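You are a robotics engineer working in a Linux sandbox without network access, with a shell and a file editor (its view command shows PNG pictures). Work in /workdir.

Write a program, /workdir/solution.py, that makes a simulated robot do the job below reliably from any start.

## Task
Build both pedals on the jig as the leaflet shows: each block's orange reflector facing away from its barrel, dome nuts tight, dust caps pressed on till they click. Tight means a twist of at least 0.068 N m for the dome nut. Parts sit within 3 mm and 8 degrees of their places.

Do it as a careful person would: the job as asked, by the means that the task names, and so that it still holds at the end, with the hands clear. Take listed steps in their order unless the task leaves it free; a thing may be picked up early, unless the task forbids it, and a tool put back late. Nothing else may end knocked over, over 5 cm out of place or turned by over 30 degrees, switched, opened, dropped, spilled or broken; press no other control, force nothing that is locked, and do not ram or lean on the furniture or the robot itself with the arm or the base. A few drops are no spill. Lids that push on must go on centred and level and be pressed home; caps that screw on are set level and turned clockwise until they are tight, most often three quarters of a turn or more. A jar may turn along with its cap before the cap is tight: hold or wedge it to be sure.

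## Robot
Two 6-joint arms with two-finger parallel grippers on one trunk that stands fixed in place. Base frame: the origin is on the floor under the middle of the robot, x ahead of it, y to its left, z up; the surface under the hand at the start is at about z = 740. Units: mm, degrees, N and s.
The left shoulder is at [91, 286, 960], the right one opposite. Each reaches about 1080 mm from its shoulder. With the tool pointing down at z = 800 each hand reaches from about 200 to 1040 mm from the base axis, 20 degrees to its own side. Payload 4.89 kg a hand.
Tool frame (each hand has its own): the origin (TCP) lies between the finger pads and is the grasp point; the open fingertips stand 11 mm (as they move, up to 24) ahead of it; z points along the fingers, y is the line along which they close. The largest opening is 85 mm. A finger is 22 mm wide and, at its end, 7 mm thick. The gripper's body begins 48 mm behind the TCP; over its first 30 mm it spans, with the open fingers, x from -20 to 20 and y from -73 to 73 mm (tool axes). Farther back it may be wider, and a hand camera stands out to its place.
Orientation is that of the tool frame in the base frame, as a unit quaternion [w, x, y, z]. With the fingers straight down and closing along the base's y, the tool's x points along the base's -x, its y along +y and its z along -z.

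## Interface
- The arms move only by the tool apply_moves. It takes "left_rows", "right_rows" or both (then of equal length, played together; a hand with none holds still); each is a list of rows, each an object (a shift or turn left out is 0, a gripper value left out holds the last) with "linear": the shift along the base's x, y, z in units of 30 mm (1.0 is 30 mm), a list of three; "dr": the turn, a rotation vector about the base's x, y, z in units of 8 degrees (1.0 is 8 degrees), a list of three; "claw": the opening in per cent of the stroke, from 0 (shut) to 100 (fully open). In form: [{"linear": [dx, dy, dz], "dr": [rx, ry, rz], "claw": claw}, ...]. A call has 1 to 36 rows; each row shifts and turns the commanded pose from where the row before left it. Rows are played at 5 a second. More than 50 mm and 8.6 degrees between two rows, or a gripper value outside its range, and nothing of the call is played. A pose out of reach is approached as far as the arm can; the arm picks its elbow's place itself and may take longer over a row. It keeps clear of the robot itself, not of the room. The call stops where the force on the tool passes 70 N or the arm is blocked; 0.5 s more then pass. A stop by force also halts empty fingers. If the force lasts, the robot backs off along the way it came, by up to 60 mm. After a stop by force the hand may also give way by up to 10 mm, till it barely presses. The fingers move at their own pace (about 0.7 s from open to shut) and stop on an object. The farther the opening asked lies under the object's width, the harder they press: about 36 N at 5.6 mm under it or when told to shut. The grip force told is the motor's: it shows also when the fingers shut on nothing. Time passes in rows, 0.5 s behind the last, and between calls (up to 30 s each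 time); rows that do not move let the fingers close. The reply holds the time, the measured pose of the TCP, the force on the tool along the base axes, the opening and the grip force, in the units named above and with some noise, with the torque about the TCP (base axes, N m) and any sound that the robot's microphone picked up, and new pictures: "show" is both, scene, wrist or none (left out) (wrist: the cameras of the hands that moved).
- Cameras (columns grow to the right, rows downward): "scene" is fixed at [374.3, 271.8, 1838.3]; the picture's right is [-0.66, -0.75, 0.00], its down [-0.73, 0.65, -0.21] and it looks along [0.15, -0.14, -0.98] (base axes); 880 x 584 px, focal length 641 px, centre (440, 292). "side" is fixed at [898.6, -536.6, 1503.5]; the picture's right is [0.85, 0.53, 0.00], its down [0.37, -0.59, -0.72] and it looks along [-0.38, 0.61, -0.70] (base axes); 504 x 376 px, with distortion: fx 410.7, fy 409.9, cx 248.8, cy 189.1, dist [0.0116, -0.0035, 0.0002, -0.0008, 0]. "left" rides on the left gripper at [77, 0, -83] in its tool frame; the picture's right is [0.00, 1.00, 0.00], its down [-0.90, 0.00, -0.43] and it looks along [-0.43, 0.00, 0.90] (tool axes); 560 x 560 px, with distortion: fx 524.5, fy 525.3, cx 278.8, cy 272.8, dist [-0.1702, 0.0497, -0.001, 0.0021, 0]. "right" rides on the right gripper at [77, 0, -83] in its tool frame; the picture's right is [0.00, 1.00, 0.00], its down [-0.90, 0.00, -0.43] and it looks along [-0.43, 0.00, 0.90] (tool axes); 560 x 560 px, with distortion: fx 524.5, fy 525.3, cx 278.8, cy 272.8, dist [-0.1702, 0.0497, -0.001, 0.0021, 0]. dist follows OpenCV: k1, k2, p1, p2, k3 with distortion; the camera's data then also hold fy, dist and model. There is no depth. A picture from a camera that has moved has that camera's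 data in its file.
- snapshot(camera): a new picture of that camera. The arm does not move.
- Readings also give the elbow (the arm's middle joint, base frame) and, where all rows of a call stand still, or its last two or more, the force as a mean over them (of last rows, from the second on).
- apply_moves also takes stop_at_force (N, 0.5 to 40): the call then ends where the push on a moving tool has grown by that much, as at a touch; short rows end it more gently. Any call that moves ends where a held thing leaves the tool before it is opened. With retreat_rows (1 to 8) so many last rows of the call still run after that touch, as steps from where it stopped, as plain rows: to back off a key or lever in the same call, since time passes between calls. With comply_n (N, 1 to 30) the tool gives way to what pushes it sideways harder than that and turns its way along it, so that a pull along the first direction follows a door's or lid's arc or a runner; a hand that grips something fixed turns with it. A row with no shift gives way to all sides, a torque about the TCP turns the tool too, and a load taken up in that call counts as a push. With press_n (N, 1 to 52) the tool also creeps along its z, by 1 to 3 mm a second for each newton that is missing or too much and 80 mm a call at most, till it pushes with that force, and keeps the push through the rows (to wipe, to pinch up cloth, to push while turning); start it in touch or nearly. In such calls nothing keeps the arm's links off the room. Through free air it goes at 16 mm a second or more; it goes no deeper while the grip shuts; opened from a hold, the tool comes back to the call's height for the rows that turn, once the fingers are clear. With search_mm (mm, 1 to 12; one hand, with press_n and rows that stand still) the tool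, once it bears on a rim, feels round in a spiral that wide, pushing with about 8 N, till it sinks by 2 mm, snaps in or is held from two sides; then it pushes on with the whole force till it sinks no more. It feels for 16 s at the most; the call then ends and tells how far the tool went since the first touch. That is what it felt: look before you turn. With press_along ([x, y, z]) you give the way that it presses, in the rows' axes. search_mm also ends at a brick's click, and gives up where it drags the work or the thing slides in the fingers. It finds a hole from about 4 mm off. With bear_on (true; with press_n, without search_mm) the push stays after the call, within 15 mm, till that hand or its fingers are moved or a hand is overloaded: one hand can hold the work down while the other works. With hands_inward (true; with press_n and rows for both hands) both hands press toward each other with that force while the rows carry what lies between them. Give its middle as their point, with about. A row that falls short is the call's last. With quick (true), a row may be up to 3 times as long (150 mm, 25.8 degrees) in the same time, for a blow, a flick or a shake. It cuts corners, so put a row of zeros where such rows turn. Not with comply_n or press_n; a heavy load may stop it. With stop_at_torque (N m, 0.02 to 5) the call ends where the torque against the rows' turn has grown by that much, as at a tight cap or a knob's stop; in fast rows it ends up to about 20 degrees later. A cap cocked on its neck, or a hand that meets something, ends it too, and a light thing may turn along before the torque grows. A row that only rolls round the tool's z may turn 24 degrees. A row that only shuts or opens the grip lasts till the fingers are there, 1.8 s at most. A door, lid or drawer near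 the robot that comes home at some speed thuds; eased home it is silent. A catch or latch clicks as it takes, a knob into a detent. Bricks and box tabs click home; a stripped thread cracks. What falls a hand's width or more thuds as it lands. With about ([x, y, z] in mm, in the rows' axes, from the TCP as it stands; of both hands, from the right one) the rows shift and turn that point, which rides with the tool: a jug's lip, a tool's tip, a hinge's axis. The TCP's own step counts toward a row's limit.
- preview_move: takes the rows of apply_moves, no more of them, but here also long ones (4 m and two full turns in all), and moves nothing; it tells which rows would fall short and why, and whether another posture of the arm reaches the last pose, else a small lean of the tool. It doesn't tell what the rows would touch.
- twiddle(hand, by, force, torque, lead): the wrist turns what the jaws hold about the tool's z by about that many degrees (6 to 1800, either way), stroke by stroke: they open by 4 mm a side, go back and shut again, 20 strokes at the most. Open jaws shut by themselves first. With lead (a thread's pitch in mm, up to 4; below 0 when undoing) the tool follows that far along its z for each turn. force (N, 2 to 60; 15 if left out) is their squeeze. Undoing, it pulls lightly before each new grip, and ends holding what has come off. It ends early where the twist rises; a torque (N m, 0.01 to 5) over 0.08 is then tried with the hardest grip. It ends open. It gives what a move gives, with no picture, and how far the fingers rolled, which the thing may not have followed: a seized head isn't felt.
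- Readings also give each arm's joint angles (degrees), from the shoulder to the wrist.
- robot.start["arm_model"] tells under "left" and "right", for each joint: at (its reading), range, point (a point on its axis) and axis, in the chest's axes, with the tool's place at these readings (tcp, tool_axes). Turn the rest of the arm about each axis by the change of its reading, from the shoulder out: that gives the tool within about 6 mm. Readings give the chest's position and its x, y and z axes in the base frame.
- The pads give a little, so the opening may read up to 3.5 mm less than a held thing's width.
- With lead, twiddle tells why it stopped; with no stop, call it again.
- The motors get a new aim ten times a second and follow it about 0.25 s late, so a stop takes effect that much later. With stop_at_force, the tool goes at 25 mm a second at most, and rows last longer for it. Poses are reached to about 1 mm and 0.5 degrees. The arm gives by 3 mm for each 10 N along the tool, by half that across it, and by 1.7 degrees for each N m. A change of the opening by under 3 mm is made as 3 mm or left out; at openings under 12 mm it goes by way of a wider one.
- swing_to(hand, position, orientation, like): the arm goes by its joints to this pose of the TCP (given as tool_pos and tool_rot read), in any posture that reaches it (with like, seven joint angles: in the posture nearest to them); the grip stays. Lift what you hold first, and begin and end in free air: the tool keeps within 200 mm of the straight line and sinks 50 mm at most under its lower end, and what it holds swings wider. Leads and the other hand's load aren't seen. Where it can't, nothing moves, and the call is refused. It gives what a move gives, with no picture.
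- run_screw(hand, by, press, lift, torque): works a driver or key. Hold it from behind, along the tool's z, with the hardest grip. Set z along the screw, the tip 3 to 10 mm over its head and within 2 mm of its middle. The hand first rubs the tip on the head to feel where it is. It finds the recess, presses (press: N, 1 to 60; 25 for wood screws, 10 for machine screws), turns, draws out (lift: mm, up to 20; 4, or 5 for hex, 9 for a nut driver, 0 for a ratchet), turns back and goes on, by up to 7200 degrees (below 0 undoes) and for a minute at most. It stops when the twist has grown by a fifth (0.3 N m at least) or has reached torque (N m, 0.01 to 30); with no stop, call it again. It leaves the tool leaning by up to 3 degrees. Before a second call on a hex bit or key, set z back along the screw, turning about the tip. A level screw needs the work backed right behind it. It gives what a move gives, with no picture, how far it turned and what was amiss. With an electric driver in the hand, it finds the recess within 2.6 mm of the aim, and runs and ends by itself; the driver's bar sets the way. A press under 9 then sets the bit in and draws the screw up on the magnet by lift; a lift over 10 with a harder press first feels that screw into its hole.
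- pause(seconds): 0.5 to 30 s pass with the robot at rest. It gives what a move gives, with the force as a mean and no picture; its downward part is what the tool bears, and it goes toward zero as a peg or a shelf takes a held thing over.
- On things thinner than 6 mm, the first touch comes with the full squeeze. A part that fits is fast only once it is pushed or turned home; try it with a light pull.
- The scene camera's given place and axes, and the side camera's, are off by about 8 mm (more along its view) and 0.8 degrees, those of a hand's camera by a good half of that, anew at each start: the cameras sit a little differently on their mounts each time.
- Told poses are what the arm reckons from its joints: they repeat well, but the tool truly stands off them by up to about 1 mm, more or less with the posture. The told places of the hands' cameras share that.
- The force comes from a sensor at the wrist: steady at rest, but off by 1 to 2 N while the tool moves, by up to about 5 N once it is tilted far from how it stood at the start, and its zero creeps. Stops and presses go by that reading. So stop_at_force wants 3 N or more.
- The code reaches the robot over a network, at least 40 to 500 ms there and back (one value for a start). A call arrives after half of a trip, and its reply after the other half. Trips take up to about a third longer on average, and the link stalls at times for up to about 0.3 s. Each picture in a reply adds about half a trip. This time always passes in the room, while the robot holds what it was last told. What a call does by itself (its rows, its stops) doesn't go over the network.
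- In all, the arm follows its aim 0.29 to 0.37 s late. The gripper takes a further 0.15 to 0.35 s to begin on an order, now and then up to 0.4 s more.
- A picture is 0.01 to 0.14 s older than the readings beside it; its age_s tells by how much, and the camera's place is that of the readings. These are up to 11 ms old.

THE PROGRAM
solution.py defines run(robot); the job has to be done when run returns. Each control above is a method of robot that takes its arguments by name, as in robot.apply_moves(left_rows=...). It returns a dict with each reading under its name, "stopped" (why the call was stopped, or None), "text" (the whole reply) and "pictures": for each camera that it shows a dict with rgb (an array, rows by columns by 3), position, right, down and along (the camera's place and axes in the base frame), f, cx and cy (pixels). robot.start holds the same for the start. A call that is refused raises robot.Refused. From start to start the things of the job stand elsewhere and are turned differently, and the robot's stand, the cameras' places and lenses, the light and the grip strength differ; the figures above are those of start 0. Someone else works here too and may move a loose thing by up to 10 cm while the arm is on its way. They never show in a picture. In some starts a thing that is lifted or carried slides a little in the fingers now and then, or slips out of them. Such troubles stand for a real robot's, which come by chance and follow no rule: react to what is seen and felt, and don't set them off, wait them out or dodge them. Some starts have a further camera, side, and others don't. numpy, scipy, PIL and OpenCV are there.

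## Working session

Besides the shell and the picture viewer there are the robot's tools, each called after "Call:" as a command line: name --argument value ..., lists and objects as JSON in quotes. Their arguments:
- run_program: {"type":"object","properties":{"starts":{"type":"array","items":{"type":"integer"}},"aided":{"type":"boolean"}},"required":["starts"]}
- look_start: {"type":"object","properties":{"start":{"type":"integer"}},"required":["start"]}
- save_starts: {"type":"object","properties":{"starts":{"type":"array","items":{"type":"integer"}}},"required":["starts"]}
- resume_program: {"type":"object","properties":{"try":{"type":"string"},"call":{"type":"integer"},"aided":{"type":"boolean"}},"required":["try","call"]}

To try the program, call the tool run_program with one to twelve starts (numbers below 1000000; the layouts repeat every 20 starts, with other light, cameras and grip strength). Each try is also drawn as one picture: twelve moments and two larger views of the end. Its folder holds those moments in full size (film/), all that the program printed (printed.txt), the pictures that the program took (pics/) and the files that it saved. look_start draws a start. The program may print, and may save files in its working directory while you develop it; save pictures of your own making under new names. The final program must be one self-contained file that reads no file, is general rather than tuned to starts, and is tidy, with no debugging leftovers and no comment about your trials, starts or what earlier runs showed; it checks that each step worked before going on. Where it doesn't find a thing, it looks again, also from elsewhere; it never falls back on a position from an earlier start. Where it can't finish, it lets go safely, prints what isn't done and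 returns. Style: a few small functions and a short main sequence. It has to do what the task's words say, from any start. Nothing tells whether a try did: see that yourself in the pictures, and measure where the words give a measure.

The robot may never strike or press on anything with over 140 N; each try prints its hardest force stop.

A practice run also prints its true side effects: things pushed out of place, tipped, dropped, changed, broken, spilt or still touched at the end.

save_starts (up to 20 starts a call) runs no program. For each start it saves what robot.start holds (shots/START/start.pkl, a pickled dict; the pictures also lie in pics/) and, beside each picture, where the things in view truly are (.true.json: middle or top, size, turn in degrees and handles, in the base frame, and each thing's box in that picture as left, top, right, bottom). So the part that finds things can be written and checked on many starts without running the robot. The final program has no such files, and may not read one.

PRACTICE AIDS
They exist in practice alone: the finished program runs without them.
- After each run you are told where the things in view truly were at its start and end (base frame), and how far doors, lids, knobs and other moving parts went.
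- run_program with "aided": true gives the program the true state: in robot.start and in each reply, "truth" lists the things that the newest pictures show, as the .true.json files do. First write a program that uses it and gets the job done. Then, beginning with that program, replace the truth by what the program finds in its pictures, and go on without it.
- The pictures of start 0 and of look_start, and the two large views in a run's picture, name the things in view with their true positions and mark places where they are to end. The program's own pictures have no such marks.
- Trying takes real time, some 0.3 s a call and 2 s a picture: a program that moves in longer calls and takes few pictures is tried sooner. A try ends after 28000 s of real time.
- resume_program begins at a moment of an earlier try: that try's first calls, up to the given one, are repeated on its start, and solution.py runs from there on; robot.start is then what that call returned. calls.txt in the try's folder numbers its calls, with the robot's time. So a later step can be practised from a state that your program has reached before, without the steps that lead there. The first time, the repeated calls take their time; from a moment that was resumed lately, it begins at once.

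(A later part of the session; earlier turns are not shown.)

Call:
run_program --starts '[141,142,143,144,146,149,151,152,155,156,157,159]' --aided true

```text
start 141: the program ran to its end; ended at 2216 s after 979 calls; force stops 0; side effects: none; picture: runs/019_start141/film.png
truly, at the start (base frame, mm): ball bearing middle [656.0, 114.0, 764.0], turned -90.0 degrees; inner plate with tie rods middle [861.0, 274.0, 806.0], turned -90.0 degrees; pedal barrel middle [698.0, 369.0, 790.0], turned 84.0 degrees; outer plate middle [701.0, 269.0, 764.0], turned -90.0 degrees; rubber block middle [855.0, 51.0, 790.0], turned -59.0 degrees; rubber block middle [888.0, 500.0, 753.0], turned 39.0 degrees; ball bearing middle [656.0, -26.0, 764.0], turned -90.0 degrees; inner plate with tie rods middle [861.0, -186.0, 806.0], turned -90.0 degrees; pedal barrel middle [795.0, -258.0, 790.0], turned 178.0 degrees; outer plate middle [701.0, -181.0, 764.0], turned -90.0 degrees; rubber block middle [781.0, -156.0, 790.0], turned 180.0 degrees; rubber block middle [772.0, -310.0, 790.0], turned -65.0 degrees; dome nut middle [631.0, 244.0, 768.0], turned -90.0 degrees; dome nut middle [631.0, 304.0, 768.0], turned -90.0 degrees; dust cap middle [763.0, 278.0, 763.0], turned 101.0 degrees; dome nut middle [631.0, -156.0, 768.0], turned -90.0 degrees
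truly, at the end (base frame, mm): ball bearing middle [780.0, 119.0, 797.0], turned -100.0 degrees; inner plate with tie rods middle [781.0, 119.0, 845.0], turned -90.0 degrees; pedal barrel middle [781.0, 119.0, 841.0], turned 26.0 degrees; outer plate middle [781.0, 119.0, 879.0], turned -90.0 degrees; rubber block middle [781.0, 150.0, 841.0], turned 92.0 degrees; rubber block middle [780.0, -62.0, 841.0], turned -90.0 degrees; ball bearing middle [780.0, -31.0, 797.0], turned -83.0 degrees; inner plate with tie rods middle [779.0, -31.0, 845.0], turned -90.0 degrees; pedal barrel middle [779.0, -31.0, 841.0], turned -151.0 degrees; outer plate middle [779.0, -31.0, 879.0], turned -90.0 degrees; rubber block middle [781.0, 88.0, 841.0], turned -88.0 degrees; rubber block middle [780.0, 0.0, 841.0], turned 91.0 degrees; dome nut middle [780.0, 150.0, 887.0], turned 174.0 degrees; dome nut middle [781.0, 88.0, 887.0], turned 169.0 degrees; dust cap middle [781.0, 119.0, 890.0], turned 37.0 degrees; dome nut middle [779.0, 0.0, 887.0], turned -68.0 degrees

start 142: the program ran to its end; ended at 2528 s after 1205 calls; force stops 0; side effects: none; picture: runs/019_start142/film.png
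truly, at the start (base frame, mm): ball bearing middle [656.0, 114.0, 764.0], turned -90.0 degrees; inner plate with tie rods middle [861.0, 274.0, 806.0], turned -90.0 degrees; pedal barrel middle [872.0, 447.0, 790.0], turned 143.0 degrees; outer plate middle [701.0, 269.0, 764.0], turned -90.0 degrees; rubber block middle [870.0, 181.0, 790.0], turned -166.0 degrees; rubber block middle [781.0, 309.0, 790.0], turned 90.0 degrees; ball bearing middle [656.0, -26.0, 764.0], turned -90.0 degrees; inner plate with tie rods middle [861.0, -186.0, 806.0], turned -90.0 degrees; pedal barrel middle [727.0, -228.0, 790.0], turned 174.0 degrees; outer plate middle [701.0, -181.0, 764.0], turned -90.0 degrees; rubber block middle [852.0, -67.0, 790.0], turned -146.0 degrees; rubber block middle [781.0, -221.0, 790.0], turned -90.0 degrees; dome nut middle [631.0, 244.0, 768.0], turned -90.0 degrees; dome nut middle [631.0, 304.0, 768.0], turned -90.0 degrees; dust cap middle [816.0, 445.0, 763.0], turned -37.0 degrees; dome nut middle [631.0, -156.0, 768.0], turned -90.0 degrees
truly, at the end (base frame, mm): ball bearing middle [781.0, 119.0, 797.0], turned -101.0 degrees; inner plate with tie rods middle [781.0, 119.0, 845.0], turned -90.0 degrees; pedal barrel middle [781.0, 119.0, 841.0], turned 83.0 degrees; outer plate middle [781.0, 120.0, 879.0], turned -90.0 degrees; rubber block middle [780.0, 151.0, 841.0], turned 94.0 degrees; rubber block middle [780.0, -61.0, 841.0], turned -88.0 degrees; ball bearing middle [780.0, -30.0, 797.0], turned -84.0 degrees; inner plate with tie rods middle [780.0, -30.0, 845.0], turned -90.0 degrees; pedal barrel middle [780.0, -30.0, 841.0], turned -151.0 degrees; outer plate middle [780.0, -30.0, 879.0], turned -91.0 degrees;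 rubber block middle [781.0, 89.0, 841.0], turned -91.0 degrees; rubber block middle [780.0, 1.0, 841.0], turned 92.0 degrees; dome nut middle [780.0, 150.0, 887.0], turned 175.0 degrees; dome nut middle [780.0, 88.0, 887.0], turned 118.0 degrees; dust cap middle [780.0, 119.0, 890.0], turned -101.0 degrees; dome nut middle [780.0, 1.0, 887.0], turned -65.0 degrees
Trying again: the dome nut is not in its place.

start 143: the program ran to its end; ended at 1983 s after 1052 calls; force stops 0; side effects: none; picture: runs/019_start143/film.png
truly, at the start (base frame, mm): ball bearing middle [556.0, 114.0, 764.0], turned -90.0 degrees; inner plate with tie rods middle [761.0, 274.0, 806.0], turned -90.0 degrees; pedal barrel middle [601.0, 415.0, 790.0], turned -110.0 degrees; outer plate middle [601.0, 269.0, 764.0], turned -90.0 degrees; rubber block middle [681.0, 244.0, 790.0], turned -180.0 degrees; rubber block middle [850.0, 409.0, 752.0], turned -101.0 degrees; ball bearing middle [556.0, -26.0, 764.0], turned -90.0 degrees; inner plate with tie rods middle [761.0, -186.0, 806.0], turned -90.0 degrees; pedal barrel middle [657.0, -358.0, 790.0], turned 161.0 degrees; outer plate middle [601.0, -181.0, 764.0], turned -90.0 degrees; rubber block middle [751.0, -57.0, 790.0], turned -134.0 degrees; rubber block middle [776.0, -398.0, 776.0], turned -167.0 degrees; dome nut middle [531.0, 244.0, 768.0], turned -90.0 degrees; dome nut middle [531.0, 304.0, 768.0], turned -90.0 degrees; dust cap middle [795.0, 315.0, 763.0], turned 113.0 degrees; dome nut middle [531.0, -156.0, 768.0], turned -90.0 degrees
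truly, at the end (base frame, mm): ball bearing middle [680.0, 119.0, 797.0], turned -109.0 degrees; inner plate with tie rods middle [680.0, 119.0, 845.0], turned -90.0 degrees; pedal barrel middle [680.0, 119.0, 841.0], turned -165.0 degrees; outer plate middle [681.0, 119.0, 879.0], turned -90.0 degrees; rubber block middle [680.0, 150.0, 841.0], turned 90.0 degrees; rubber block middle [680.0, -61.0, 841.0], turned -91.0 degrees; ball bearing middle [680.0, -30.0, 797.0], turned -109.0 degrees; inner plate with tie rods middle [680.0, -30.0, 845.0], turned -91.0 degrees; pedal barrel middle [680.0, -30.0, 841.0], turned -139.0 degrees; outer plate middle [680.0, -31.0, 879.0], turned -91.0 degrees; rubber block middle [680.0, 89.0, 841.0], turned -88.0 degrees; rubber block middle [681.0, 0.0, 841.0], turned 89.0 degrees; dome nut middle [680.0, 150.0, 887.0], turned 175.0 degrees; dome nut middle [680.0, 88.0, 887.0], turned 173.0 degrees; dust cap middle [680.0, 119.0, 890.0], turned 17.0 degrees; dome nut middle [681.0, 1.0, 887.0], turned -64.0 degrees
Trying again: the block has turned on its rod.

start 144: the program ran to its end; ended at 2538 s after 1138 calls; force stops 0; side effects: none; picture: runs/019_start144/film.png
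truly, at the start (base frame, mm): ball bearing middle [506.0, 114.0, 764.0], turned -90.0 degrees; inner plate with tie rods middle [711.0, 274.0, 806.0], turned -90.0 degrees; pedal barrel middle [720.0, 451.0, 790.0], turned 17.0 degrees; outer plate middle [551.0, 269.0, 764.0], turned -90.0 degrees; rubber block middle [599.0, 229.0, 790.0], turned -95.0 degrees; rubber block middle [642.0, 297.0, 790.0], turned -37.0 degrees; ball bearing middle [506.0, -26.0, 764.0], turned -90.0 degrees; inner plate with tie rods middle [711.0, -186.0, 806.0], turned -90.0 degrees; pedal barrel middle [711.0, -323.0, 790.0], turned 165.0 degrees; outer plate middle [551.0, -181.0, 764.0], turned -90.0 degrees; rubber block middle [631.0, -156.0, 790.0], turned -180.0 degrees; rubber block middle [564.0, -358.0, 790.0], turned 152.0 degrees; dome nut middle [481.0, 244.0, 768.0], turned -90.0 degrees; dome nut middle [481.0, 304.0, 768.0], turned -90.0 degrees; dust cap middle [594.0, 429.0, 763.0], turned 135.0 degrees; dome nut middle [481.0, -156.0, 768.0], turned -90.0 degrees
truly, at the end (base frame, mm): ball bearing middle [631.0, 119.0, 797.0], turned -104.0 degrees; inner plate with tie rods middle [630.0, 120.0, 845.0], turned -90.0 degrees; pedal barrel middle [631.0, 120.0, 841.0], turned -45.0 degrees; outer plate middle [631.0, 119.0, 879.0], turned -90.0 degrees; rubber block middle [630.0, 150.0, 841.0], turned 92.0 degrees; rubber block middle [631.0, 89.0, 841.0], turned -93.0 degrees; ball bearing middle [629.0, -30.0, 797.0], turned -106.0 degrees; inner plate with tie rods middle [629.0, -30.0, 845.0], turned -91.0 degrees; pedal barrel middle [629.0, -30.0, 841.0], turned -137.0 degrees; outer plate middle [630.0, -30.0, 879.0], turned -91.0 degrees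; rubber block middle [630.0, 0.0, 841.0], turned 91.0 degrees; rubber block middle [630.0, -61.0, 841.0], turned -88.0 degrees; dome nut middle [630.0, 151.0, 887.0], turned 170.0 degrees; dome nut middle [631.0, 89.0, 887.0], turned 169.0 degrees; dust cap middle [630.0, 119.0, 890.0], turned 39.0 degrees; dome nut middle [630.0, 1.0, 887.0], turned -73.0 degrees
Trying again: the dome nut is not in its place.
Trying again: the dome nut is not in the fingers.

start 146: the program ran to its end; ended at 2042 s after 746 calls; force stops 0; side effects: none; picture: runs/019_start146/film.png
truly, at the start (base frame, mm): ball bearing middle [656.0, 114.0, 764.0], turned -90.0 degrees; inner plate with tie rods middle [861.0, 274.0, 806.0], turned -90.0 degrees; pedal barrel middle [862.0, 444.0, 790.0], turned 113.0 degrees; outer plate middle [701.0, 269.0, 764.0], turned -90.0 degrees; rubber block middle [781.0, 244.0, 790.0], turned -180.0 degrees; rubber block middle [785.0, 502.0, 752.0], turned 175.0 degrees; ball bearing middle [656.0, -26.0, 764.0], turned -90.0 degrees; inner plate with tie rods middle [861.0, -186.0, 806.0], turned -90.0 degrees; pedal barrel middle [839.0, -392.0, 776.0], turned 31.0 degrees; outer plate middle [701.0, -181.0, 764.0], turned -90.0 degrees; rubber block middle [856.0, 126.0, 790.0], turned -173.0 degrees; rubber block middle [729.0, -382.0, 776.0], turned -71.0 degrees; dome nut middle [631.0, 244.0, 768.0], turned -90.0 degrees; dome nut middle [631.0, 304.0, 768.0], turned -90.0 degrees; dust cap middle [787.0, 362.0, 763.0], turned 159.0 degrees; dome nut middle [631.0, -156.0, 768.0], turned -90.0 degrees
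truly, at the end (base frame, mm): ball bearing middle [780.0, 119.0, 797.0], turned -99.0 degrees; inner plate with tie rods middle [781.0, 120.0, 845.0], turned -91.0 degrees; pedal barrel middle [781.0, 120.0, 841.0], turned 53.0 degrees; outer plate middle [781.0, 120.0, 879.0], turned -90.0 degrees; rubber block middle [781.0, 89.0, 841.0], turned -90.0 degrees; rubber block middle [781.0, -60.0, 841.0], turned -89.0 degrees; ball bearing middle [781.0, -30.0, 797.0], turned -81.0 degrees; inner plate with tie rods middle [781.0, -30.0, 845.0], turned -90.0 degrees; pedal barrel middle [781.0, -30.0, 841.0], turned 93.0 degrees; outer plate middle [781.0, -30.0, 879.0], turned -89.0 degrees; rubber block middle [783.0, 151.0, 841.0], turned 89.0 degrees; rubber block middle [781.0, 2.0, 841.0], turned 90.0 degrees; dome nut middle [782.0, 151.0, 893.0], turned -151.0 degrees; dome nut middle [642.0, 45.0, 759.0], turned -85.0 degrees; dust cap middle [787.0, 362.0, 763.0], turned 159.0 degrees; dome nut middle [631.0, -156.0, 768.0], turned -90.0 degrees
fallen short.
Trying again: the right hand has fallen short.
Trying again: the right hand has fallen short.
Trying again: the right hand has fallen short.
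Not done: the right hand has fallen short. Not fitted: 3 x dome nut, 2 x dust ca
Trying again: the right hand has fallen short.
Trying again: the right hand has fallen short.

start 149: the program ran to its end; ended at 2988 s after 1409 calls; force stops 0; side effects: none; picture: runs/019_start149/film.png
truly, at the start (base frame, mm): ball bearing middle [606.0, 164.0, 764.0], turned -90.0 degrees; inner plate with tie rods middle [811.0, 324.0, 806.0], turned -90.0 degrees; pedal barrel middle [839.0, 491.0, 790.0], turned -91.0 degrees; outer plate middle [651.0, 319.0, 764.0], turned -90.0 degrees; rubber block middle [805.0, 111.0, 790.0], turned -9.0 degrees; rubber block middle [879.0, 353.0, 776.0], turned -125.0 degrees; ball bearing middle [606.0, 24.0, 764.0], turned -90.0 degrees; inner plate with tie rods middle [811.0, -136.0, 806.0], turned -90.0 degrees; pedal barrel middle [743.0, -239.0, 790.0], turned -132.0 degrees; outer plate middle [651.0, -131.0, 764.0], turned -90.0 degrees; rubber block middle [803.0, -31.0, 790.0], turned -76.0 degrees; rubber block middle [688.0, -227.0, 790.0], turned -104.0 degrees; dome nut middle [581.0, 294.0, 768.0], turned -90.0 degrees; dome nut middle [581.0, 354.0, 768.0], turned -90.0 degrees; dust cap middle [876.0, 403.0, 749.0], turned 34.0 degrees; dome nut middle [581.0, -106.0, 768.0], turned -90.0 degrees
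truly, at the end (base frame, mm): ball bearing middle [730.0, 169.0, 797.0], turned -84.0 degrees; inner plate with tie rods middle [731.0, 169.0, 845.0], turned -90.0 degrees; pedal barrel middle [731.0, 169.0, 841.0], turned -150.0 degrees; outer plate middle [731.0, 170.0, 879.0], turned 90.0 degrees; rubber block middle [731.0, 200.0, 841.0], turned 91.0 degrees; rubber block middle [730.0, -11.0, 841.0], turned -88.0 degrees; ball bearing middle [730.0, 20.0, 797.0], turned -109.0 degrees; inner plate with tie rods middle [729.0, 19.0, 845.0], turned -90.0 degrees; pedal barrel middle [729.0, 19.0, 841.0], turned -104.0 degrees; outer plate middle [729.0, 19.0, 879.0], turned -91.0 degrees; rubber block middle [730.0, 139.0, 841.0], turned -92.0 degrees; rubber block middle [730.0, 50.0, 841.0], turned 87.0 degrees; dome nut middle [731.0, 200.0, 887.0], turned 171.0 degrees; dome nut middle [730.0, 138.0, 887.0], turned 168.0 degrees; dust cap middle [730.0, 169.0, 890.0], turned -32.0 degrees; dome nut middle [729.0, 50.0, 887.0], turned -6.0 degrees
Trying again: stopped in row 6 (left hand): the held thing left the tool; the co
Trying again: stopped in row 19 (right hand): the held thing left the tool; the
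Trying again: stopped in row 27 (left hand): the held thing left the tool; the c
Trying again: stopped in row 16 (left hand): the held thing left the tool; the c

start 151: the program ran to its end; ended at 1929 s after 1010 calls; force stops 0; side effects: none; picture: runs/019_start151/film.png
truly, at the start (base frame, mm): ball bearing middle [556.0, 64.0, 764.0], turned -90.0 degrees; inner plate with tie rods middle [761.0, 224.0, 806.0], turned -90.0 degrees; pedal barrel middle [829.0, 307.0, 776.0], turned 71.0 degrees; outer plate middle [601.0, 219.0, 764.0], turned -90.0 degrees; rubber block middle [744.0, 149.0, 790.0], turned -115.0 degrees; rubber block middle [838.0, 431.0, 752.0], turned 136.0 degrees; ball bearing middle [556.0, -76.0, 764.0], turned -90.0 degrees; inner plate with tie rods middle [761.0, -236.0, 806.0], turned -90.0 degrees; pedal barrel middle [732.0, -392.0, 790.0], turned -69.0 degrees; outer plate middle [601.0, -231.0, 764.0], turned -90.0 degrees; rubber block middle [681.0, -206.0, 790.0], turned -180.0 degrees; rubber block middle [611.0, -360.0, 790.0], turned -61.0 degrees; dome nut middle [531.0, 194.0, 768.0], turned -90.0 degrees; dome nut middle [531.0, 254.0, 768.0], turned -90.0 degrees; dust cap middle [677.0, 360.0, 763.0], turned -136.0 degrees; dome nut middle [531.0, -206.0, 768.0], turned -90.0 degrees
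truly, at the end (base frame, mm): ball bearing middle [681.0, 69.0, 797.0], turned -101.0 degrees; inner plate with tie rods middle [681.0, 69.0, 845.0], turned -90.0 degrees; pedal barrel middle [681.0, 69.0, 841.0], turned 12.0 degrees; outer plate middle [681.0, 69.0, 879.0], turned -90.0 degrees; rubber block middle [681.0, 99.0, 841.0], turned 89.0 degrees; rubber block middle [680.0, -112.0, 841.0], turned -94.0 degrees; ball bearing middle [680.0, -81.0, 797.0], turned -86.0 degrees; inner plate with tie rods middle [680.0, -81.0, 845.0], turned -91.0 degrees; pedal barrel middle [680.0, -81.0, 841.0], turned -13.0 degrees; outer plate middle [680.0, -81.0, 879.0], turned -91.0 degrees; rubber block middle [681.0, 38.0, 841.0], turned -91.0 degrees; rubber block middle [680.0, -49.0, 841.0], turned 89.0 degrees; dome nut middle [681.0, 100.0, 887.0], turned 177.0 degrees; dome nut middle [681.0, 38.0, 887.0], turned 171.0 degrees; dust cap middle [681.0, 69.0, 890.0], turned 158.0 degrees; dome nut middle [680.0, -50.0, 887.0], turned -70.0 degrees
Trying again: the block has turned on its rod.

start 152: the program ran to its end; ended at 2277 s after 1149 calls; force stops 0; side effects: none; picture: runs/019_start152/film.png
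truly, at the start (base frame, mm): ball bearing middle [656.0, 264.0, 764.0], turned -90.0 degrees; inner plate with tie rods middle [861.0, 424.0, 806.0], turned -90.0 degrees; pedal barrel middle [888.0, 542.0, 790.0], turned 59.0 degrees; outer plate middle [701.0, 419.0, 764.0], turned -90.0 degrees; rubber block middle [843.0, 201.0, 790.0], turned 140.0 degrees; rubber block middle [767.0, 588.0, 790.0], turned 107.0 degrees; ball bearing middle [656.0, 124.0, 764.0], turned -90.0 degrees; inner plate with tie rods middle [861.0, -36.0, 806.0], turned -90.0 degrees; pedal barrel middle [832.0, -112.0, 790.0], turned -46.0 degrees; outer plate middle [701.0, -31.0, 764.0], turned -90.0 degrees; rubber block middle [859.0, 78.0, 790.0], turned -161.0 degrees; rubber block middle [769.0, -157.0, 790.0], turned 8.0 degrees; dome nut middle [631.0, 394.0, 768.0], turned -90.0 degrees; dome nut middle [631.0, 454.0, 768.0], turned -90.0 degrees; dust cap middle [901.0, 430.0, 763.0], turned 80.0 degrees; dome nut middle [631.0, -6.0, 768.0], turned -90.0 degrees
truly, at the end (base frame, mm): ball bearing middle [781.0, 270.0, 797.0], turned -95.0 degrees; inner plate with tie rods middle [781.0, 270.0, 845.0], turned -90.0 degrees; pedal barrel middle [782.0, 270.0, 841.0], turned 5.0 degrees; outer plate middle [782.0, 270.0, 879.0], turned 89.0 degrees; rubber block middle [781.0, 301.0, 841.0], turned 92.0 degrees; rubber block middle [781.0, 89.0, 841.0], turned -93.0 degrees; ball bearing middle [781.0, 120.0, 797.0], turned -106.0 degrees; inner plate with tie rods middle [781.0, 120.0, 845.0], turned -92.0 degrees; pedal barrel middle [781.0, 120.0, 841.0], turned 33.0 degrees; outer plate middle [781.0, 120.0, 879.0], turned -92.0 degrees; rubber block middle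 [781.0, 239.0, 841.0], turned -87.0 degrees; rubber block middle [782.0, 152.0, 841.0], turned 88.0 degrees; dome nut middle [782.0, 301.0, 887.0], turned -69.0 degrees; dome nut middle [781.0, 239.0, 887.0], turned 170.0 degrees; dust cap middle [781.0, 270.0, 890.0], turned -136.0 degrees; dome nut middle [782.0, 151.0, 887.0], turned 115.0 degrees
Trying again: the inner plate does not go on.
Trying again: the block has turned on its rod.

start 155: the program ran to its end; ended at 4398 s after 964 calls; force stops 0; side effects: none; picture: runs/019_start155/film.png
truly, at the start (base frame, mm): ball bearing middle [656.0, 164.0, 764.0], turned -90.0 degrees; inner plate with tie rods middle [861.0, 324.0, 806.0], turned -90.0 degrees; pedal barrel middle [712.0, 419.0, 790.0], turned -79.0 degrees; outer plate middle [701.0, 319.0, 764.0], turned -90.0 degrees; rubber block middle [855.0, 168.0, 790.0], turned -154.0 degrees; rubber block middle [894.0, 418.0, 790.0], turned 118.0 degrees; ball bearing middle [656.0, 24.0, 764.0], turned -90.0 degrees; inner plate with tie rods middle [861.0, -136.0, 806.0], turned -90.0 degrees; pedal barrel middle [722.0, -291.0, 790.0], turned -161.0 degrees; outer plate middle [701.0, -131.0, 764.0], turned -90.0 degrees; rubber block middle [781.0, -106.0, 790.0], turned 180.0 degrees; rubber block middle [826.0, -313.0, 790.0], turned -16.0 degrees; dome nut middle [631.0, 294.0, 768.0], turned -90.0 degrees; dome nut middle [631.0, 354.0, 768.0], turned -90.0 degrees; dust cap middle [702.0, 488.0, 763.0], turned -89.0 degrees; dome nut middle [631.0, -106.0, 768.0], turned -90.0 degrees
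truly, at the end (base frame, mm): ball bearing middle [781.0, 171.0, 797.0], turned -113.0 degrees; inner plate with tie rods middle [782.0, 170.0, 845.0], turned -87.0 degrees; pedal barrel middle [781.0, 171.0, 841.0], turned -150.0 degrees; outer plate middle [701.0, 319.0, 764.0], turned -90.0 degrees; rubber block middle [780.0, 201.0, 843.0], turned 69.0 degrees; rubber block middle [862.0, 299.0, 798.0], turned 61.0 degrees; ball bearing middle [781.0, 21.0, 797.0], turned -98.0 degrees; inner plate with tie rods middle [781.0, 20.0, 845.0], turned -90.0 degrees; pedal barrel middle [782.0, 20.0, 841.0], turned -130.0 degrees; outer plate middle [701.0, -131.0, 764.0], turned -90.0 degrees; rubber block middle [784.0, 140.0, 841.0], turned -59.0 degrees; rubber block middle [781.0, 51.0, 841.0], turned 90.0 degrees; dome nut middle [631.0, 294.0, 768.0], turned -90.0 degrees; dome nut middle [631.0, 354.0, 768.0], turned -90.0 degrees; dust cap middle [702.0, 488.0, 763.0], turned -89.0 degrees; dome nut middle [631.0, -106.0, 768.0], turned -90.0 degrees
 the held thing left the tool; the co
Trying again: stopped in row 14 (left hand): the held thing left the tool; the c
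Trying again: the block cannot be got at.
Trying again: the block cannot be got at.
Trying again: the block is not in the fingers.
Not done: the block cannot be got at. Not fitted: 1 x block, 2 x outer plate, 4

start 156: the program ran to its end; ended at 1955 s after 957 calls; force stops 0; side effects: none; picture: runs/019_start156/film.png
truly, at the start (base frame, mm): ball bearing middle [656.0, 264.0, 764.0], turned -90.0 degrees; inner plate with tie rods middle [861.0, 424.0, 806.0], turned -90.0 degrees; pedal barrel middle [891.0, 478.0, 790.0], turned 157.0 degrees; outer plate middle [701.0, 419.0, 764.0], turned -90.0 degrees; rubber block middle [864.0, 132.0, 790.0], turned -100.0 degrees; rubber block middle [755.0, 595.0, 790.0], turned -154.0 degrees; ball bearing middle [656.0, 124.0, 764.0], turned -90.0 degrees; inner plate with tie rods middle [861.0, -36.0, 806.0], turned -90.0 degrees; pedal barrel middle [798.0, -67.0, 790.0], turned 104.0 degrees; outer plate middle [701.0, -31.0, 764.0], turned -90.0 degrees; rubber block middle [869.0, 249.0, 790.0], turned 96.0 degrees; rubber block middle [805.0, -119.0, 790.0], turned -147.0 degrees; dome nut middle [631.0, 394.0, 768.0], turned -90.0 degrees; dome nut middle [631.0, 454.0, 768.0], turned -90.0 degrees; dust cap middle [830.0, 534.0, 763.0], turned -16.0 degrees; dome nut middle [631.0, -6.0, 768.0], turned -90.0 degrees
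truly, at the end (base frame, mm): ball bearing middle [780.0, 270.0, 797.0], turned -93.0 degrees; inner plate with tie rods middle [780.0, 270.0, 845.0], turned -89.0 degrees; pedal barrel middle [780.0, 270.0, 841.0], turned 90.0 degrees; outer plate middle [781.0, 270.0, 879.0], turned 91.0 degrees; rubber block middle [781.0, 240.0, 841.0], turned -93.0 degrees; rubber block middle [781.0, 89.0, 841.0], turned -86.0 degrees; ball bearing middle [780.0, 120.0, 797.0], turned -97.0 degrees; inner plate with tie rods middle [780.0, 120.0, 845.0], turned -89.0 degrees; pedal barrel middle [780.0, 120.0, 841.0], turned -136.0 degrees; outer plate middle [780.0, 120.0, 879.0], turned -89.0 degrees; rubber block middle [780.0, 301.0, 841.0], turned 90.0 degrees; rubber block middle [779.0, 151.0, 841.0], turned 91.0 degrees; dome nut middle [780.0, 301.0, 887.0], turned -68.0 degrees; dome nut middle [781.0, 239.0, 887.0], turned 171.0 degrees; dust cap middle [780.0, 270.0, 890.0], turned 9.0 degrees; dome nut middle [779.0, 151.0, 887.0], turned 171.0 degrees

start 157: the program ran to its end; ended at 3014 s after 1236 calls; force stops 0; side effects: none; picture: runs/019_start157/film.png
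truly, at the start (base frame, mm): ball bearing middle [606.0, 164.0, 764.0], turned -90.0 degrees; inner plate with tie rods middle [811.0, 324.0, 806.0], turned -90.0 degrees; pedal barrel middle [704.0, 421.0, 790.0], turned 12.0 degrees; outer plate middle [651.0, 319.0, 764.0], turned -90.0 degrees; rubber block middle [731.0, 294.0, 790.0], turned -180.0 degrees; rubber block middle [759.0, 420.0, 790.0], turned 28.0 degrees; ball bearing middle [606.0, 24.0, 764.0], turned -90.0 degrees; inner plate with tie rods middle [811.0, -136.0, 806.0], turned -90.0 degrees; pedal barrel middle [702.0, -260.0, 790.0], turned -76.0 degrees; outer plate middle [651.0, -131.0, 764.0], turned -90.0 degrees; rubber block middle [791.0, 80.0, 790.0], turned -14.0 degrees; rubber block middle [741.0, -209.0, 790.0], turned -88.0 degrees; dome nut middle [581.0, 294.0, 768.0], turned -90.0 degrees; dome nut middle [581.0, 354.0, 768.0], turned -90.0 degrees; dust cap middle [1043.0, 491.0, 749.0], turned -94.0 degrees; dome nut middle [581.0, -106.0, 768.0], turned -90.0 degrees
truly, at the end (base frame, mm): ball bearing middle [731.0, 169.0, 797.0], turned -117.0 degrees; inner plate with tie rods middle [731.0, 169.0, 845.0], turned -90.0 degrees; pedal barrel middle [731.0, 169.0, 841.0], turned -56.0 degrees; outer plate middle [731.0, 169.0, 879.0], turned 90.0 degrees; rubber block middle [731.0, 200.0, 841.0], turned 87.0 degrees; rubber block middle [730.0, -12.0, 841.0], turned -87.0 degrees; ball bearing middle [730.0, 19.0, 797.0], turned -101.0 degrees; inner plate with tie rods middle [729.0, 19.0, 845.0], turned -91.0 degrees; pedal barrel middle [729.0, 19.0, 841.0], turned -40.0 degrees; outer plate middle [730.0, 19.0, 879.0], turned -91.0 degrees; rubber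 block middle [731.0, 138.0, 841.0], turned -88.0 degrees; rubber block middle [730.0, 50.0, 841.0], turned 92.0 degrees; dome nut middle [731.0, 200.0, 887.0], turned 172.0 degrees; dome nut middle [731.0, 138.0, 887.0], turned -72.0 degrees; dust cap middle [730.0, 169.0, 890.0], turned -163.0 degrees; dome nut middle [730.0, 50.0, 887.0], turned -30.0 degrees
Trying again: stopped in row 5 (left hand): the held thing left the tool; the co
Trying again: the block has turned on its rod.
Trying again: the dome nut is not in its place.

start 159: the program ran to its end; ended at 2220 s after 1038 calls; force stops 0; side effects: none; picture: runs/019_start159/film.png
truly, at the start (base frame, mm): ball bearing middle [656.0, 264.0, 764.0], turned -90.0 degrees; inner plate with tie rods middle [861.0, 424.0, 806.0], turned -90.0 degrees; pedal barrel middle [877.0, 228.0, 790.0], turned 53.0 degrees; outer plate middle [701.0, 419.0, 764.0], turned -90.0 degrees; rubber block middle [781.0, 394.0, 790.0], turned 180.0 degrees; rubber block middle [769.0, 594.0, 790.0], turned -46.0 degrees; ball bearing middle [656.0, 124.0, 764.0], turned -90.0 degrees; inner plate with tie rods middle [861.0, -36.0, 806.0], turned -90.0 degrees; pedal barrel middle [730.0, -192.0, 790.0], turned 89.0 degrees; outer plate middle [701.0, -31.0, 764.0], turned -90.0 degrees; rubber block middle [846.0, 57.0, 790.0], turned 177.0 degrees; rubber block middle [776.0, -243.0, 776.0], turned -88.0 degrees; dome nut middle [631.0, 394.0, 768.0], turned -90.0 degrees; dome nut middle [631.0, 454.0, 768.0], turned -90.0 degrees; dust cap middle [765.0, 475.0, 763.0], turned 151.0 degrees; dome nut middle [631.0, -6.0, 768.0], turned -90.0 degrees
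truly, at the end (base frame, mm): ball bearing middle [781.0, 268.0, 797.0], turned -94.0 degrees; inner plate with tie rods middle [780.0, 269.0, 845.0], turned -91.0 degrees; pedal barrel middle [781.0, 269.0, 841.0], turned 26.0 degrees; outer plate middle [780.0, 269.0, 879.0], turned -91.0 degrees; rubber block middle [780.0, 299.0, 841.0], turned 91.0 degrees; rubber block middle [781.0, 88.0, 841.0], turned -89.0 degrees; ball bearing middle [780.0, 119.0, 797.0], turned -99.0 degrees; inner plate with tie rods middle [780.0, 119.0, 845.0], turned -89.0 degrees; pedal barrel middle [780.0, 119.0, 841.0], turned 176.0 degrees; outer plate middle [781.0, 119.0, 879.0], turned 90.0 degrees; rubber block middle [780.0, 238.0, 841.0], turned -90.0 degrees; rubber block middle [780.0, 150.0, 841.0], turned 91.0 degrees; dome nut middle [781.0, 300.0, 887.0], turned 172.0 degrees; dome nut middle [779.0, 238.0, 887.0], turned 170.0 degrees; dust cap middle [780.0, 269.0, 890.0], turned -111.0 degrees; dome nut middle [780.0, 150.0, 887.0], turned 172.0 degrees
Trying again: stopped in row 10 (left hand): the held thing left the tool; the c
```

```bash
cd /workdir; cat src/d_arm.py src/e_bench.py
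```

```text
# ---------------------------------------------------------------- moving

CRUISE = SPINDLE_TOP + 25  # nothing on the bench but the leaflet is this high


class Arm:
    """One arm: its latest readings, its moves and its camera."""
    STROKE, WRIST, KNUCKLE, SIDESTEP, LENGTH = 85.0, 242.0, 100.0, 133.8, 817.0

    def __init__(self, robot, name):
        self.robot, self.name, self.side = robot, name, 1 if name == "left" else -1
        # the kit's pose in the base frame, as this arm reckons it; under the hand until the kit has been seen
        self.kit = frame(*robot.start[f"{name}_tool_pos"][:2], TABLE_HEIGHT + BOARD_THICKNESS)
        self.base = np.add(robot.start["chest position"], robot.start["arm_model"][name]["point"][0])
        self.reply, self.heard = robot.start, ""
        self.load = None  # the part that it carries, with its pose in the tool frame
        self.mount = inv(self.sight(robot.start)) @ camera_pose(robot.start["pictures"][name])

    def read(self, name):
        return np.array(self.reply[f"{self.name}_{name}"], float)

    @property
    def gap(self):
        return float(self.read("finger_gap"))

    @property
    def holding(self):
        return self.gap > 4.5 and self.read("gripper_force") > 8

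    @property
    def tool(self):
        return self.tool_in(self.reply)

    def tool_in(self, reply):
        pose = frame(*reply[f"{self.name}_tool_pos"])
        pose[:3, :3] = Rotation.from_quat(np.roll(reply[f"{self.name}_tool_rot"], -1)).as_matrix()
        return inv(self.kit) @ pose

    def sight(self, reply):
        """The TCP with the told axes of the camera, which are finer than those of the tool."""
        pose = camera_pose(reply["pictures"][self.name])
        pose[:3, 3] = reply[f"{self.name}_tool_pos"]
        return pose

    def posture(self, tool):
        """For this pose of the tool: the arm's spare length, and the twist of its last joint."""
        tool = self.kit @ tool
        wrist = tool[:3, 3] - self.WRIST * tool[:3, 2] - self.base
        heading = np.arctan2(wrist[1], wrist[0]) + self.side * np.arcsin(min(1, self.SIDESTEP / norm(wrist[:2])))
        across = np.array([-np.sin(heading), np.cos(heading), 0])
        ahead = np.cross(tool[:3, 2], across)
        forearm_end = wrist + self.side * self.SIDESTEP * across - self.KNUCKLE * ahead / norm(ahead)
        return self.LENGTH - norm(forearm_end), -np.degrees(np.arctan2(*across @ tool[:3, :2]))

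    def reaches(self, *tools):
        return all(spare > 12 and abs(twist) < 160 for spare, twist in map(self.posture, tools))

    def drawn_in(self, tool):
        """The nearest pose to this one that the arm reaches."""
        tool = tool @ frame(yaw=self.posture(tool)[1] - np.clip(self.posture(tool)[1], -150, 150))
        inward = put(inv(self.kit), self.base)[:2] - tool[:2, 3]
        while self.posture(tool)[0] < 10:
            tool = frame(*10 * inward / norm(inward)) @ tool
        return tool

    def rows(self, start, end, step, turn, splits=4):
        """Rows from one pose to another, within reach and with the wrist turning the way that it can."""
        (spare_start, twist_start), (spare_end, twist_end) = self.posture(start), self.posture(end)
        shift, spin = (end - start)[:3, 3], Rotation.from_matrix(end[:3, :3] @ start[:3, :3].T).as_rotvec(degrees=True)
        halfway = frame(*shift / 2) @ start
        far = abs(twist_end - twist_start) > 100 or norm(shift[:2]) > 300
        if far:
            halfway = halfway @ frame(yaw=self.posture(halfway)[1] - (twist_start + twist_end) / 2)
        else:
            halfway[:3, :3] = Rotation.from_rotvec(spin / 2, degrees=True).as_matrix() @ start[:3, :3]
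        if splits and (far or self.posture(halfway)[0] < min(spare_start, spare_end, 10) - 4):
            halfway = self.drawn_in(halfway)
            return self.rows(start, halfway, step, turn, splits - 1) + self.rows(halfway, end, step, turn, splits - 1)
        n, axes = int(np.ceil(max(norm(shift) / step, norm(spin) / turn) - 1e-6)), self.kit[:3, :3]
        return [{"linear": list(axes @ shift / n / 30), "dr": list(axes @ spin / n / 8)} for _ in range(n)]

    def play(self, rows, **options):
        """Plays the rows; returns why they were stopped, if they were."""
        for i in range(0, max(len(rows), 1), 36):
            try:
                self.reply = self.robot.apply_moves(**{f"{self.name}_rows": rows[i:i + 36] or [{}]}, **options)
            except self.robot.Refused as refusal:
                raise Trouble(f"a move was refused ({refusal})") from None
            self.heard += self.reply["text"].partition("heard:")[2].partition("\n")[0]
            if self.reply["stopped"]:
                break
        return self.reply["stopped"]

    def move(self, *poses, step=45.0, turn=8.0):
        """Moves through free air."""
        starts = (self.tool, *poses)
        stopped = self.play([row for a, b in zip(starts, poses) for row in self.rows(a, b, step, turn)])
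        if stopped or norm((self.tool - poses[-1])[:3, 3]) > 25:
            raise Trouble(stopped or f"the {self.name} hand has fallen short")

    def feel(self, pose, step=5.0, force=5.0):
        """Moves gently; true if something was touched on the way."""
        return bool(self.play(self.rows(self.tool, pose, step, 8.0), stop_at_force=force))

    def sink(self, height, step, force=5.0):
        """Feels its way straight down, yielding to the sides; true if it got to this height."""
        for _ in range(8):
            before = self.tool[2, 3]
            if before <= height or not self.feel(raised(self.tool, height - before), step, force):
                return True
            if before - self.tool[2, 3] < 0.7:
                break
        return False

    def travel(self, target, hanging=30.0):
        """Moves over the spindles and in front of the leaflet; hanging: how far hand or load reach below the TCP."""
        def way_up(pose):
            rise = max(0.0, CRUISE + hanging - pose[2, 3])
            way = [self.drawn_in(raised(pose, by)) for by in (min(rise, 90), rise)]
            return [*way, frame(x=min(0.0, 125 - way[1][0, 3])) @ way[1]]

        self.move(*way_up(self.tool), *way_up(target)[::-1], target)

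    def jaws(self, gap):
        if abs(gap - self.gap) > 1:
            self.play([{"claw": 100 * min(gap, self.STROKE) / self.STROKE}])

    def release(self):
        """Opens the fingers if they press on anything, and takes the hand straight up."""
        self.load = None
        if self.read("gripper_force") > 8:
            self.jaws(self.gap + 8.5)
        if self.tool[2, 3] < CRUISE + 10:
            self.move(self.drawn_in(raised(self.tool, CRUISE + 20 - self.tool[2, 3])), step=20)

    def view(self, reply):
        hand = hand_at(self.tool_in(reply), reply[f"{self.name}_finger_gap"])
        return View(reply["pictures"][self.name], inv(self.kit) @ self.sight(reply) @ self.mount, [hand])

    def look(self, pose=None):
        if pose is not None:
            self.travel(self.drawn_in(pose))
        self.play([], show="wrist")
        return self.view(self.reply)

    def park(self):
        aside = inv(self.kit) @ frame(330, self.side * 520, self.kit[2, 3] + 300) @ DOWN
        if norm((self.tool - aside)[:3, 3]) > 20:
            self.travel(aside)


def aim(target, at, yaw=0.0, pitch=0.0):
    """The pose of the tool that has the target at this point of the tool frame."""
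    return frame(*target, yaw, pitch) @ DOWN @ frame(*-np.array(at, float))


def calibrate(arm):
    """Finds how the camera truly sits on the hand, from all-round views of an outer plate."""
    def fitted(plate, view, within):
        plate = scan(plate, [plate.pose], grid(span(within, 2), span(within, 2)), [view], blur=2.0)
        return refine([plate], [view], (10, 10, 10, 3, 3, 5), reaches=(6, 4, 3, 2, 1.5, 1.5))[0]

    def misses(state):
        for view, sight in zip(views, sights):
            view.pose = sight @ arm.mount @ frame(*state[:6])
        return np.ravel([view.pixels(put(plate.pose @ frame(*state[6:]), OUTER.shape.corners)) for view in views]) - seen

    side, (x, y, z, _) = arm.side, OUTER.rests[0]
    for at, yaw in (((-40, 0, 270), 0), ((-60, 0, 330), -60), ((-60, 0, 330), 90)):
        view = arm.look(aim((x, side * y, z), at, side * yaw))
        plates = [fitted(plate, view, 4) for plate in likely_places(OUTER, (0, 0), [view], SUPPORTS)[:5]]
        plate = max(plates, key=lambda plate: belief(plate, [view]), default=None)
        if plate and belief(plate, [view]) > 0.65:
            break
    else:
        raise Trouble("no outer plate is in sight")
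    shots = [(view, plate)]
    for at, yaw, pitch in (((-40, 0, 125), 0, -28), ((0, 0, 125), 0, 28), ((0, 40, 130), -80, 0), ((-60, -70, 240), -80, 0),
                           ((-90, 60, 240), 110, 0), ((0, -40, 130), 110, 0)):
        arm.move(arm.drawn_in(aim(plate.centre, at, side * yaw, pitch)))
        view = arm.look()
        shots.append((view, fitted(plate, view, 20)))
    views, plates = zip(*[(view, plate) for view, plate in shots if belief(plate, [view]) > 0.6])
    sights = [view.pose @ inv(arm.mount) for view in views]
    seen = np.ravel([view.pixels(put(plate.pose, OUTER.shape.corners)) for view, plate in zip(views, plates)])
    fit = least_squares(misses, np.zeros(10), loss="soft_l1", f_scale=0.5)
    if len(views) < 6 or fit.fun.std() > 1.5:
        raise Trouble("the views of the outer plate disagree")
    arm.mount = arm.mount @ frame(*fit.x[:6])


# ---------------------------------------------------------------- knowing where things are

SURE = 0.7  # a part that matches this well needs no closer look


@dataclass(eq=False)
class Pedal:
    pose: np.ndarray  # under its spindle, turned as its inner plate is
    parts: list = field(default_factory=list)
    tight: list = field(default_factory=list)  # those of its nuts that have been nipped up

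    def place(self, kind, offset):
        """The pose that a part has in this pedal; a block's reflector faces outward."""
        return self.pose @ frame(0, offset, kind.seat, {OUTER: 90, BLOCK: 90 * np.sign(offset)}.get(kind, 0))

    def fitted(self, kind):
        return [part for part in self.parts if part.kind is kind]

    def has(self, kind, offset):
        return any(norm((part.pose - self.place(kind, offset))[:2, 3]) < 10 for part in self.fitted(kind))

    def ready_for(self, kind):
        return all(self.has(earlier, offset) for earlier in STEPS[:STEPS.index(kind)] for offset in earlier.offsets)

    def measure(self, views, others):
        """Finds the spindle and the pedal's turn about it anew."""
        jig, = refine([JIG.moved(frame(*self.pose[:2, 3] - self.spindle))], views, (1, 1, 0, 0, 0, 0), [*others, *self.parts])
        self.shift(frame(*jig.pose[:2, 3] + self.spindle - self.pose[:2, 3]))
        if len(self.parts) > 1:
            parts = refine(self.parts, views, (0.4, 0.4, 0, 0, 0, 3), others, reaches=(8, 6, 4, 3, 2, 1.5))
            turn = unpack(parts[0].pose @ inv(self.parts[0].pose))[3]
            self.shift(self.pose @ frame(yaw=turn) @ inv(self.pose))

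    @property
    def spindle(self):
        return np.array([0.0, SPINDLE_Y * np.sign(self.pose[1, 3])])

    def shift(self, motion):
        for thing in (self, *self.parts):
            thing.pose = motion @ thing.pose


class Bench:
    """The arms, the loose parts as last seen, and the pedals as far as they are built."""

    def __init__(self, robot):
        self.robot, self.arms = robot, [Arm(robot, name) for name in ("left", "right")]
        self.pedals = [Pedal(frame(y=y)) for y in (SPINDLE_Y, -SPINDLE_Y)]
        self.leaflet, self.loose = LEAFLET, []
        self.first_views, self.first_parts = [], []  # the bench as it was surveyed
        self.counted = []  # the kinds of which the survey found all parts
        self.lost_at = None  # where the part that is missing was last
        self.doubts = []  # (belief, part): poor matches, taken up only if the search finds nothing better
        self.misses = []  # (part, pose of the tool) for each failed try since a part was last taken
        self.emptied = []  # the nuts that have left their pegs

    def things(self, *but):
        fitted = [part for pedal in self.pedals for part in pedal.parts]
        return [thing for thing in (JIG, PLINTH, RESTS, self.leaflet, *self.loose, *fitted) if thing not in but]

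    def missing(self, kind):
        return 2 * len(kind.offsets) - sum(thing.kind is kind for thing in self.things())

    def misses_on(self, part):
        return sum(norm(part.centre - missed.centre) < 6 for missed, _ in self.misses)

    def trust(self, part):
        """Under 1 where the fingers have missed before, and on an empty peg, which looks much like a nut."""
        return 0.9 ** self.misses_on(part) * (0.55 if part.overlaps(self.emptied) else 1.0)

    def vacancies(self, kind):
        return [(pedal, offset) for pedal, offset in product(self.pedals, kind.offsets) if not pedal.has(kind, offset)]

    def use(self, arm):
        """Gives this arm the bench to itself."""
        self.arms[arm is self.arms[0]].park()
        return arm

    def withdraw(self):
        for arm in self.arms:
            arm.park()

    def locate(self):
        """Finds the kit roughly; if it does not show in the first pictures, the hands go aside for new ones."""
        kit = find_board(self.robot.start["pictures"].values())
        if kit is None:
            self.withdraw()
            kit = find_board(self.robot.apply_moves(left_rows=[{}], right_rows=[{}], show="both")["pictures"].values())
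        if kit is None:
            raise Trouble("the board is not in sight")
        for arm in self.arms:
            arm.kit = kit

    def nearest_arm(self, point):
        return self.use(max(self.arms, key=lambda arm: arm.posture(frame(*point[:2], 250) @ DOWN)[0]))

    def overview(self, arm):
        """Pictures of the arm's half of the board, with the readings."""
        replies = []
        for x, y, yaw in ((-100, 90, 0), (-100, 290, 0), (-100, 470, 0), (0, 420, -80), (40, 380, 0), (0, 200, 80)):
            arm.look(frame(x, arm.side * y, 260, arm.side * yaw) @ DOWN)
            replies.append(arm.reply)
        return replies

    def survey(self):
        """Calibrates each arm against the kit, then finds the leaflet and all the parts."""
        views = []
        for arm in self.arms:
            self.use(arm).jaws(arm.STROKE)
            calibrate(arm)
            replies = self.overview(arm)
            near = [arm.view(reply) for reply in replies]
            rests = scan(RESTS, [frame(yaw=yaw) for yaw in (-1.5, 0, 1.5)], grid(span(24, 2), span(24, 2), span(6, 6)),
                         near[:2], blur=2.0)
            rests, _ = refine([rests, JIG.moved(rests.pose)], near, (5, 5, 5, 0, 0, 1), reaches=(6, 4, 3, 2, 1.5))
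            if match(JIG.moved(rests.pose), near) < 0.3:
                raise Trouble("the jig is not in sight")
            arm.kit = arm.kit @ rests.pose
            views += [arm.view(reply) for reply in replies]
        self.leaflet = scan(LEAFLET, [frame(y=y) for y in span(150, 50)], grid(span(16, 2), span(24, 2)), views, blur=2.0)
        self.loose = []
        for kind in STEPS:
            for part in on_rests(kind):
                seen = settle(part, views, self.things(), 1 if kind is NUT else 3)
                if belief(seen, views, self.things()) > kind.plain and not seen.overlaps(self.loose):
                    self.loose.append(part if kind is NUT else seen)
        for kind in STEPS:
            if self.missing(kind):
                self.search(kind, views)
        self.first_views, self.first_parts = views, [replace(part) for part in self.loose]
        self.counted = [kind for kind in STEPS if not self.missing(kind)]
        for view in views:
            view.maps.clear()

    def is_scenery(self, part, views):
        """Whether the survey showed much the same edges there, though no part lay there then."""
        return (part.kind in self.counted and not part.overlaps(self.first_parts)
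                and match(part, self.first_views, self.first_parts, blur=1.2) > 0.6 * match(part, views, blur=1.2))

    def plausible(self, parts, views, others, most):
        """The first few of the parts that have room where they are, show the right colour and are no scenery."""
        return list(islice((part for part in parts if not part.overlaps(others) and colouring(part, views, others) > 0.25
                            and not self.is_scenery(part, views)), most))

    def slid_on(self, kind, places, views):
        """Parts of this kind on the spindles or rods of these places, turned as the views suggest."""
        parts = [Thing(kind.shape, raised(place, height), kind) for place, height in product(places, {0, kind.early})]
        turns, others = span(kind.period / 2, 5), self.things()
        return [settle(scan(part, [part.turned(turn).pose for turn in turns], grid([0]), views, others), views, others)
                for part in parts]

    def guesses(self, kind, views, *region):
        """How a part of this kind may lie, by what the views show: (belief, part), the best first."""
        others, solid, known = self.things(), self.things(RESTS), self.things(RESTS, JIG, PLINTH)
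        places = [pedal.place(kind, offset) for pedal, offset in self.vacancies(kind) if pedal.ready_for(kind)]
        beside_rods = [(kind.seat, place[:2, 3], (18, 34)) for place in places if kind is NUT]
        parts = on_rests(kind)
        for attitude, supports in product(((0, 0), *kind.lying), (SUPPORTS, beside_rods)):
            parts += self.plausible(likely_places(kind, attitude, views, supports, *region), views, others, 16)
        parts += [part.turned(180) for part in parts if kind in (NUT, CAP) and abs(part.pose[2, 2]) < 0.7]
        parts = [settle(part, views, others, 3 if part.upright else 6) for part in parts]
        parts = [part for part in parts if not part.overlaps(solid)] + self.slid_on(kind, places, views)
        found = [(belief(part, views, others), part) for part in parts]
        if region and kind is not NUT and not any(score > SURE + 0.1 for score, _ in found):
            parts = self.plausible(likely_tumbles(kind, views, *region), views, known, 8)
            parts = [propped(part, views, solid) for part in parts]
            found += [(belief(part, views, solid) - 0.03, part) for part in parts
                      if abs(part.pose[2, 2]) < np.cos(np.radians(5)) and not part.overlaps(known)]
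        return ranked((score * self.trust(part), part) for score, part in found if not self.is_scenery(part, views))

    def search(self, kind, views, *region):
        """Notes the missing parts of this kind that show in the views; doubtful ones are examined from close by."""
        examined = []
        for score, part in self.guesses(kind, views, *region):
            spot = part.centre[:2]
            if not self.missing(kind) or len(examined) == (3 if region else 6):
                break
            if part.overlaps(self.loose) or any(norm(spot - other) < 20 for other in examined):
                continue
            if score < SURE:
                examined.append(spot)
                score, part = [*self.guesses(kind, list(self.views_round(spot)), spot, 42), (0.0, part)][0]
            print("    seen", kind.name, spot.round(), round(score, 2), part.centre.round(), round(np.degrees(np.arccos(part.pose[2, 2].clip(-1, 1)))))
            if score > kind.plain + 0.12:
                self.loose.append(part)
            elif score > 0.75 * kind.plain:
                self.doubts.append((score, part))

    def search_near(self, kind, point):
        self.search(kind, list(self.views_round(point)), point[:2], 162)

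    def views_round(self, point, yaws=(0, 120, -120)):
        """Views of a point from several sides, taken as they are asked for; the hand stays off the leaflet."""
        arm = self.nearest_arm(point)
        arm.jaws(arm.STROKE)
        for yaw in yaws:
            yield arm.look(aim((min(point[0], 150), point[1], 0), (-70, 0, 195), yaw))

    def find(self, kind, near):
        """The nearest loose part of this kind; one that is missing is looked for where it was, then everywhere."""
        self.doubts = []
        if self.missing(kind) and self.lost_at is not None:
            self.search_near(kind, self.lost_at)
        for arm in self.arms[::1 if self.lost_at is None or self.lost_at[1] > 0 else -1]:
            if self.missing(kind):
                self.use(arm).jaws(arm.STROKE)
                views = [arm.view(reply) for reply in self.overview(arm)]
                views += [arm.look(frame(x, arm.side * y, 260) @ DOWN) for x, y in ((-60, 600), (-260, 380), (-260, 120))]
                self.search(kind, views)
        if self.missing(kind):
            self.loose += [part for _, part in ranked(self.doubts) if not part.overlaps(self.loose)][:1]
        parts = [part for part in self.loose if part.kind is kind]
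        if not parts:
            self.counted = []  # the next search takes nothing for scenery
            raise Trouble(f"no {kind.name} is in sight")
        return min(parts, key=lambda part: norm(part.centre - near))

    def lose(self, part):
        self.loose.remove(part)
        self.lost_at = part.centre

    def disown(self, pedal, part, why):
        """Counts a fitted part as missing again, so that it is looked for; returns the trouble to raise."""
        pedal.parts.remove(part)
        self.lost_at = part.centre
        return Trouble(f"the {part.kind.name} {why}")

    def recheck(self, part, views):
        """Measures a loose part again; a nut is too small to be measured from one side."""
        others = self.things(part)
        seen = settle(part, views, others, 2 if part.kind is NUT else 6)
        print("    recheck", part.kind.name, round(belief(seen, views, others), 2), (seen.centre - part.centre).round(1))
        if belief(seen, views, others) < 0.75 * part.kind.plain:
            self.lose(part)
            self.misses.append((part, part.pose))
            raise Trouble(f"the {part.kind.name} is not where it was")
        if part.kind is not NUT:
            part.pose = seen.pose

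    def face_reflector(self, block):
        """Turns the block's frame so that its x points out of the reflector; false if that does not show."""
        corner = wrap(unpack(block.pose)[3] + 45, 90)
        for view in self.views_round(block.centre, wrap(corner + np.array([0, 180, 90, -90]))):
            self.recheck(block, [view])
            for face in (block.pose @ frame(yaw=yaw) for yaw in (0, 90, 180, 270)):
                share, count = painted(put(face, REFLECTOR_FACE), ("orange",), [view], self.things(block))
                if put(inv(face), view.eye)[0] > 55 and count >= 6 and share > 0.6:
                    block.pose = face
                    return True
        return False
```

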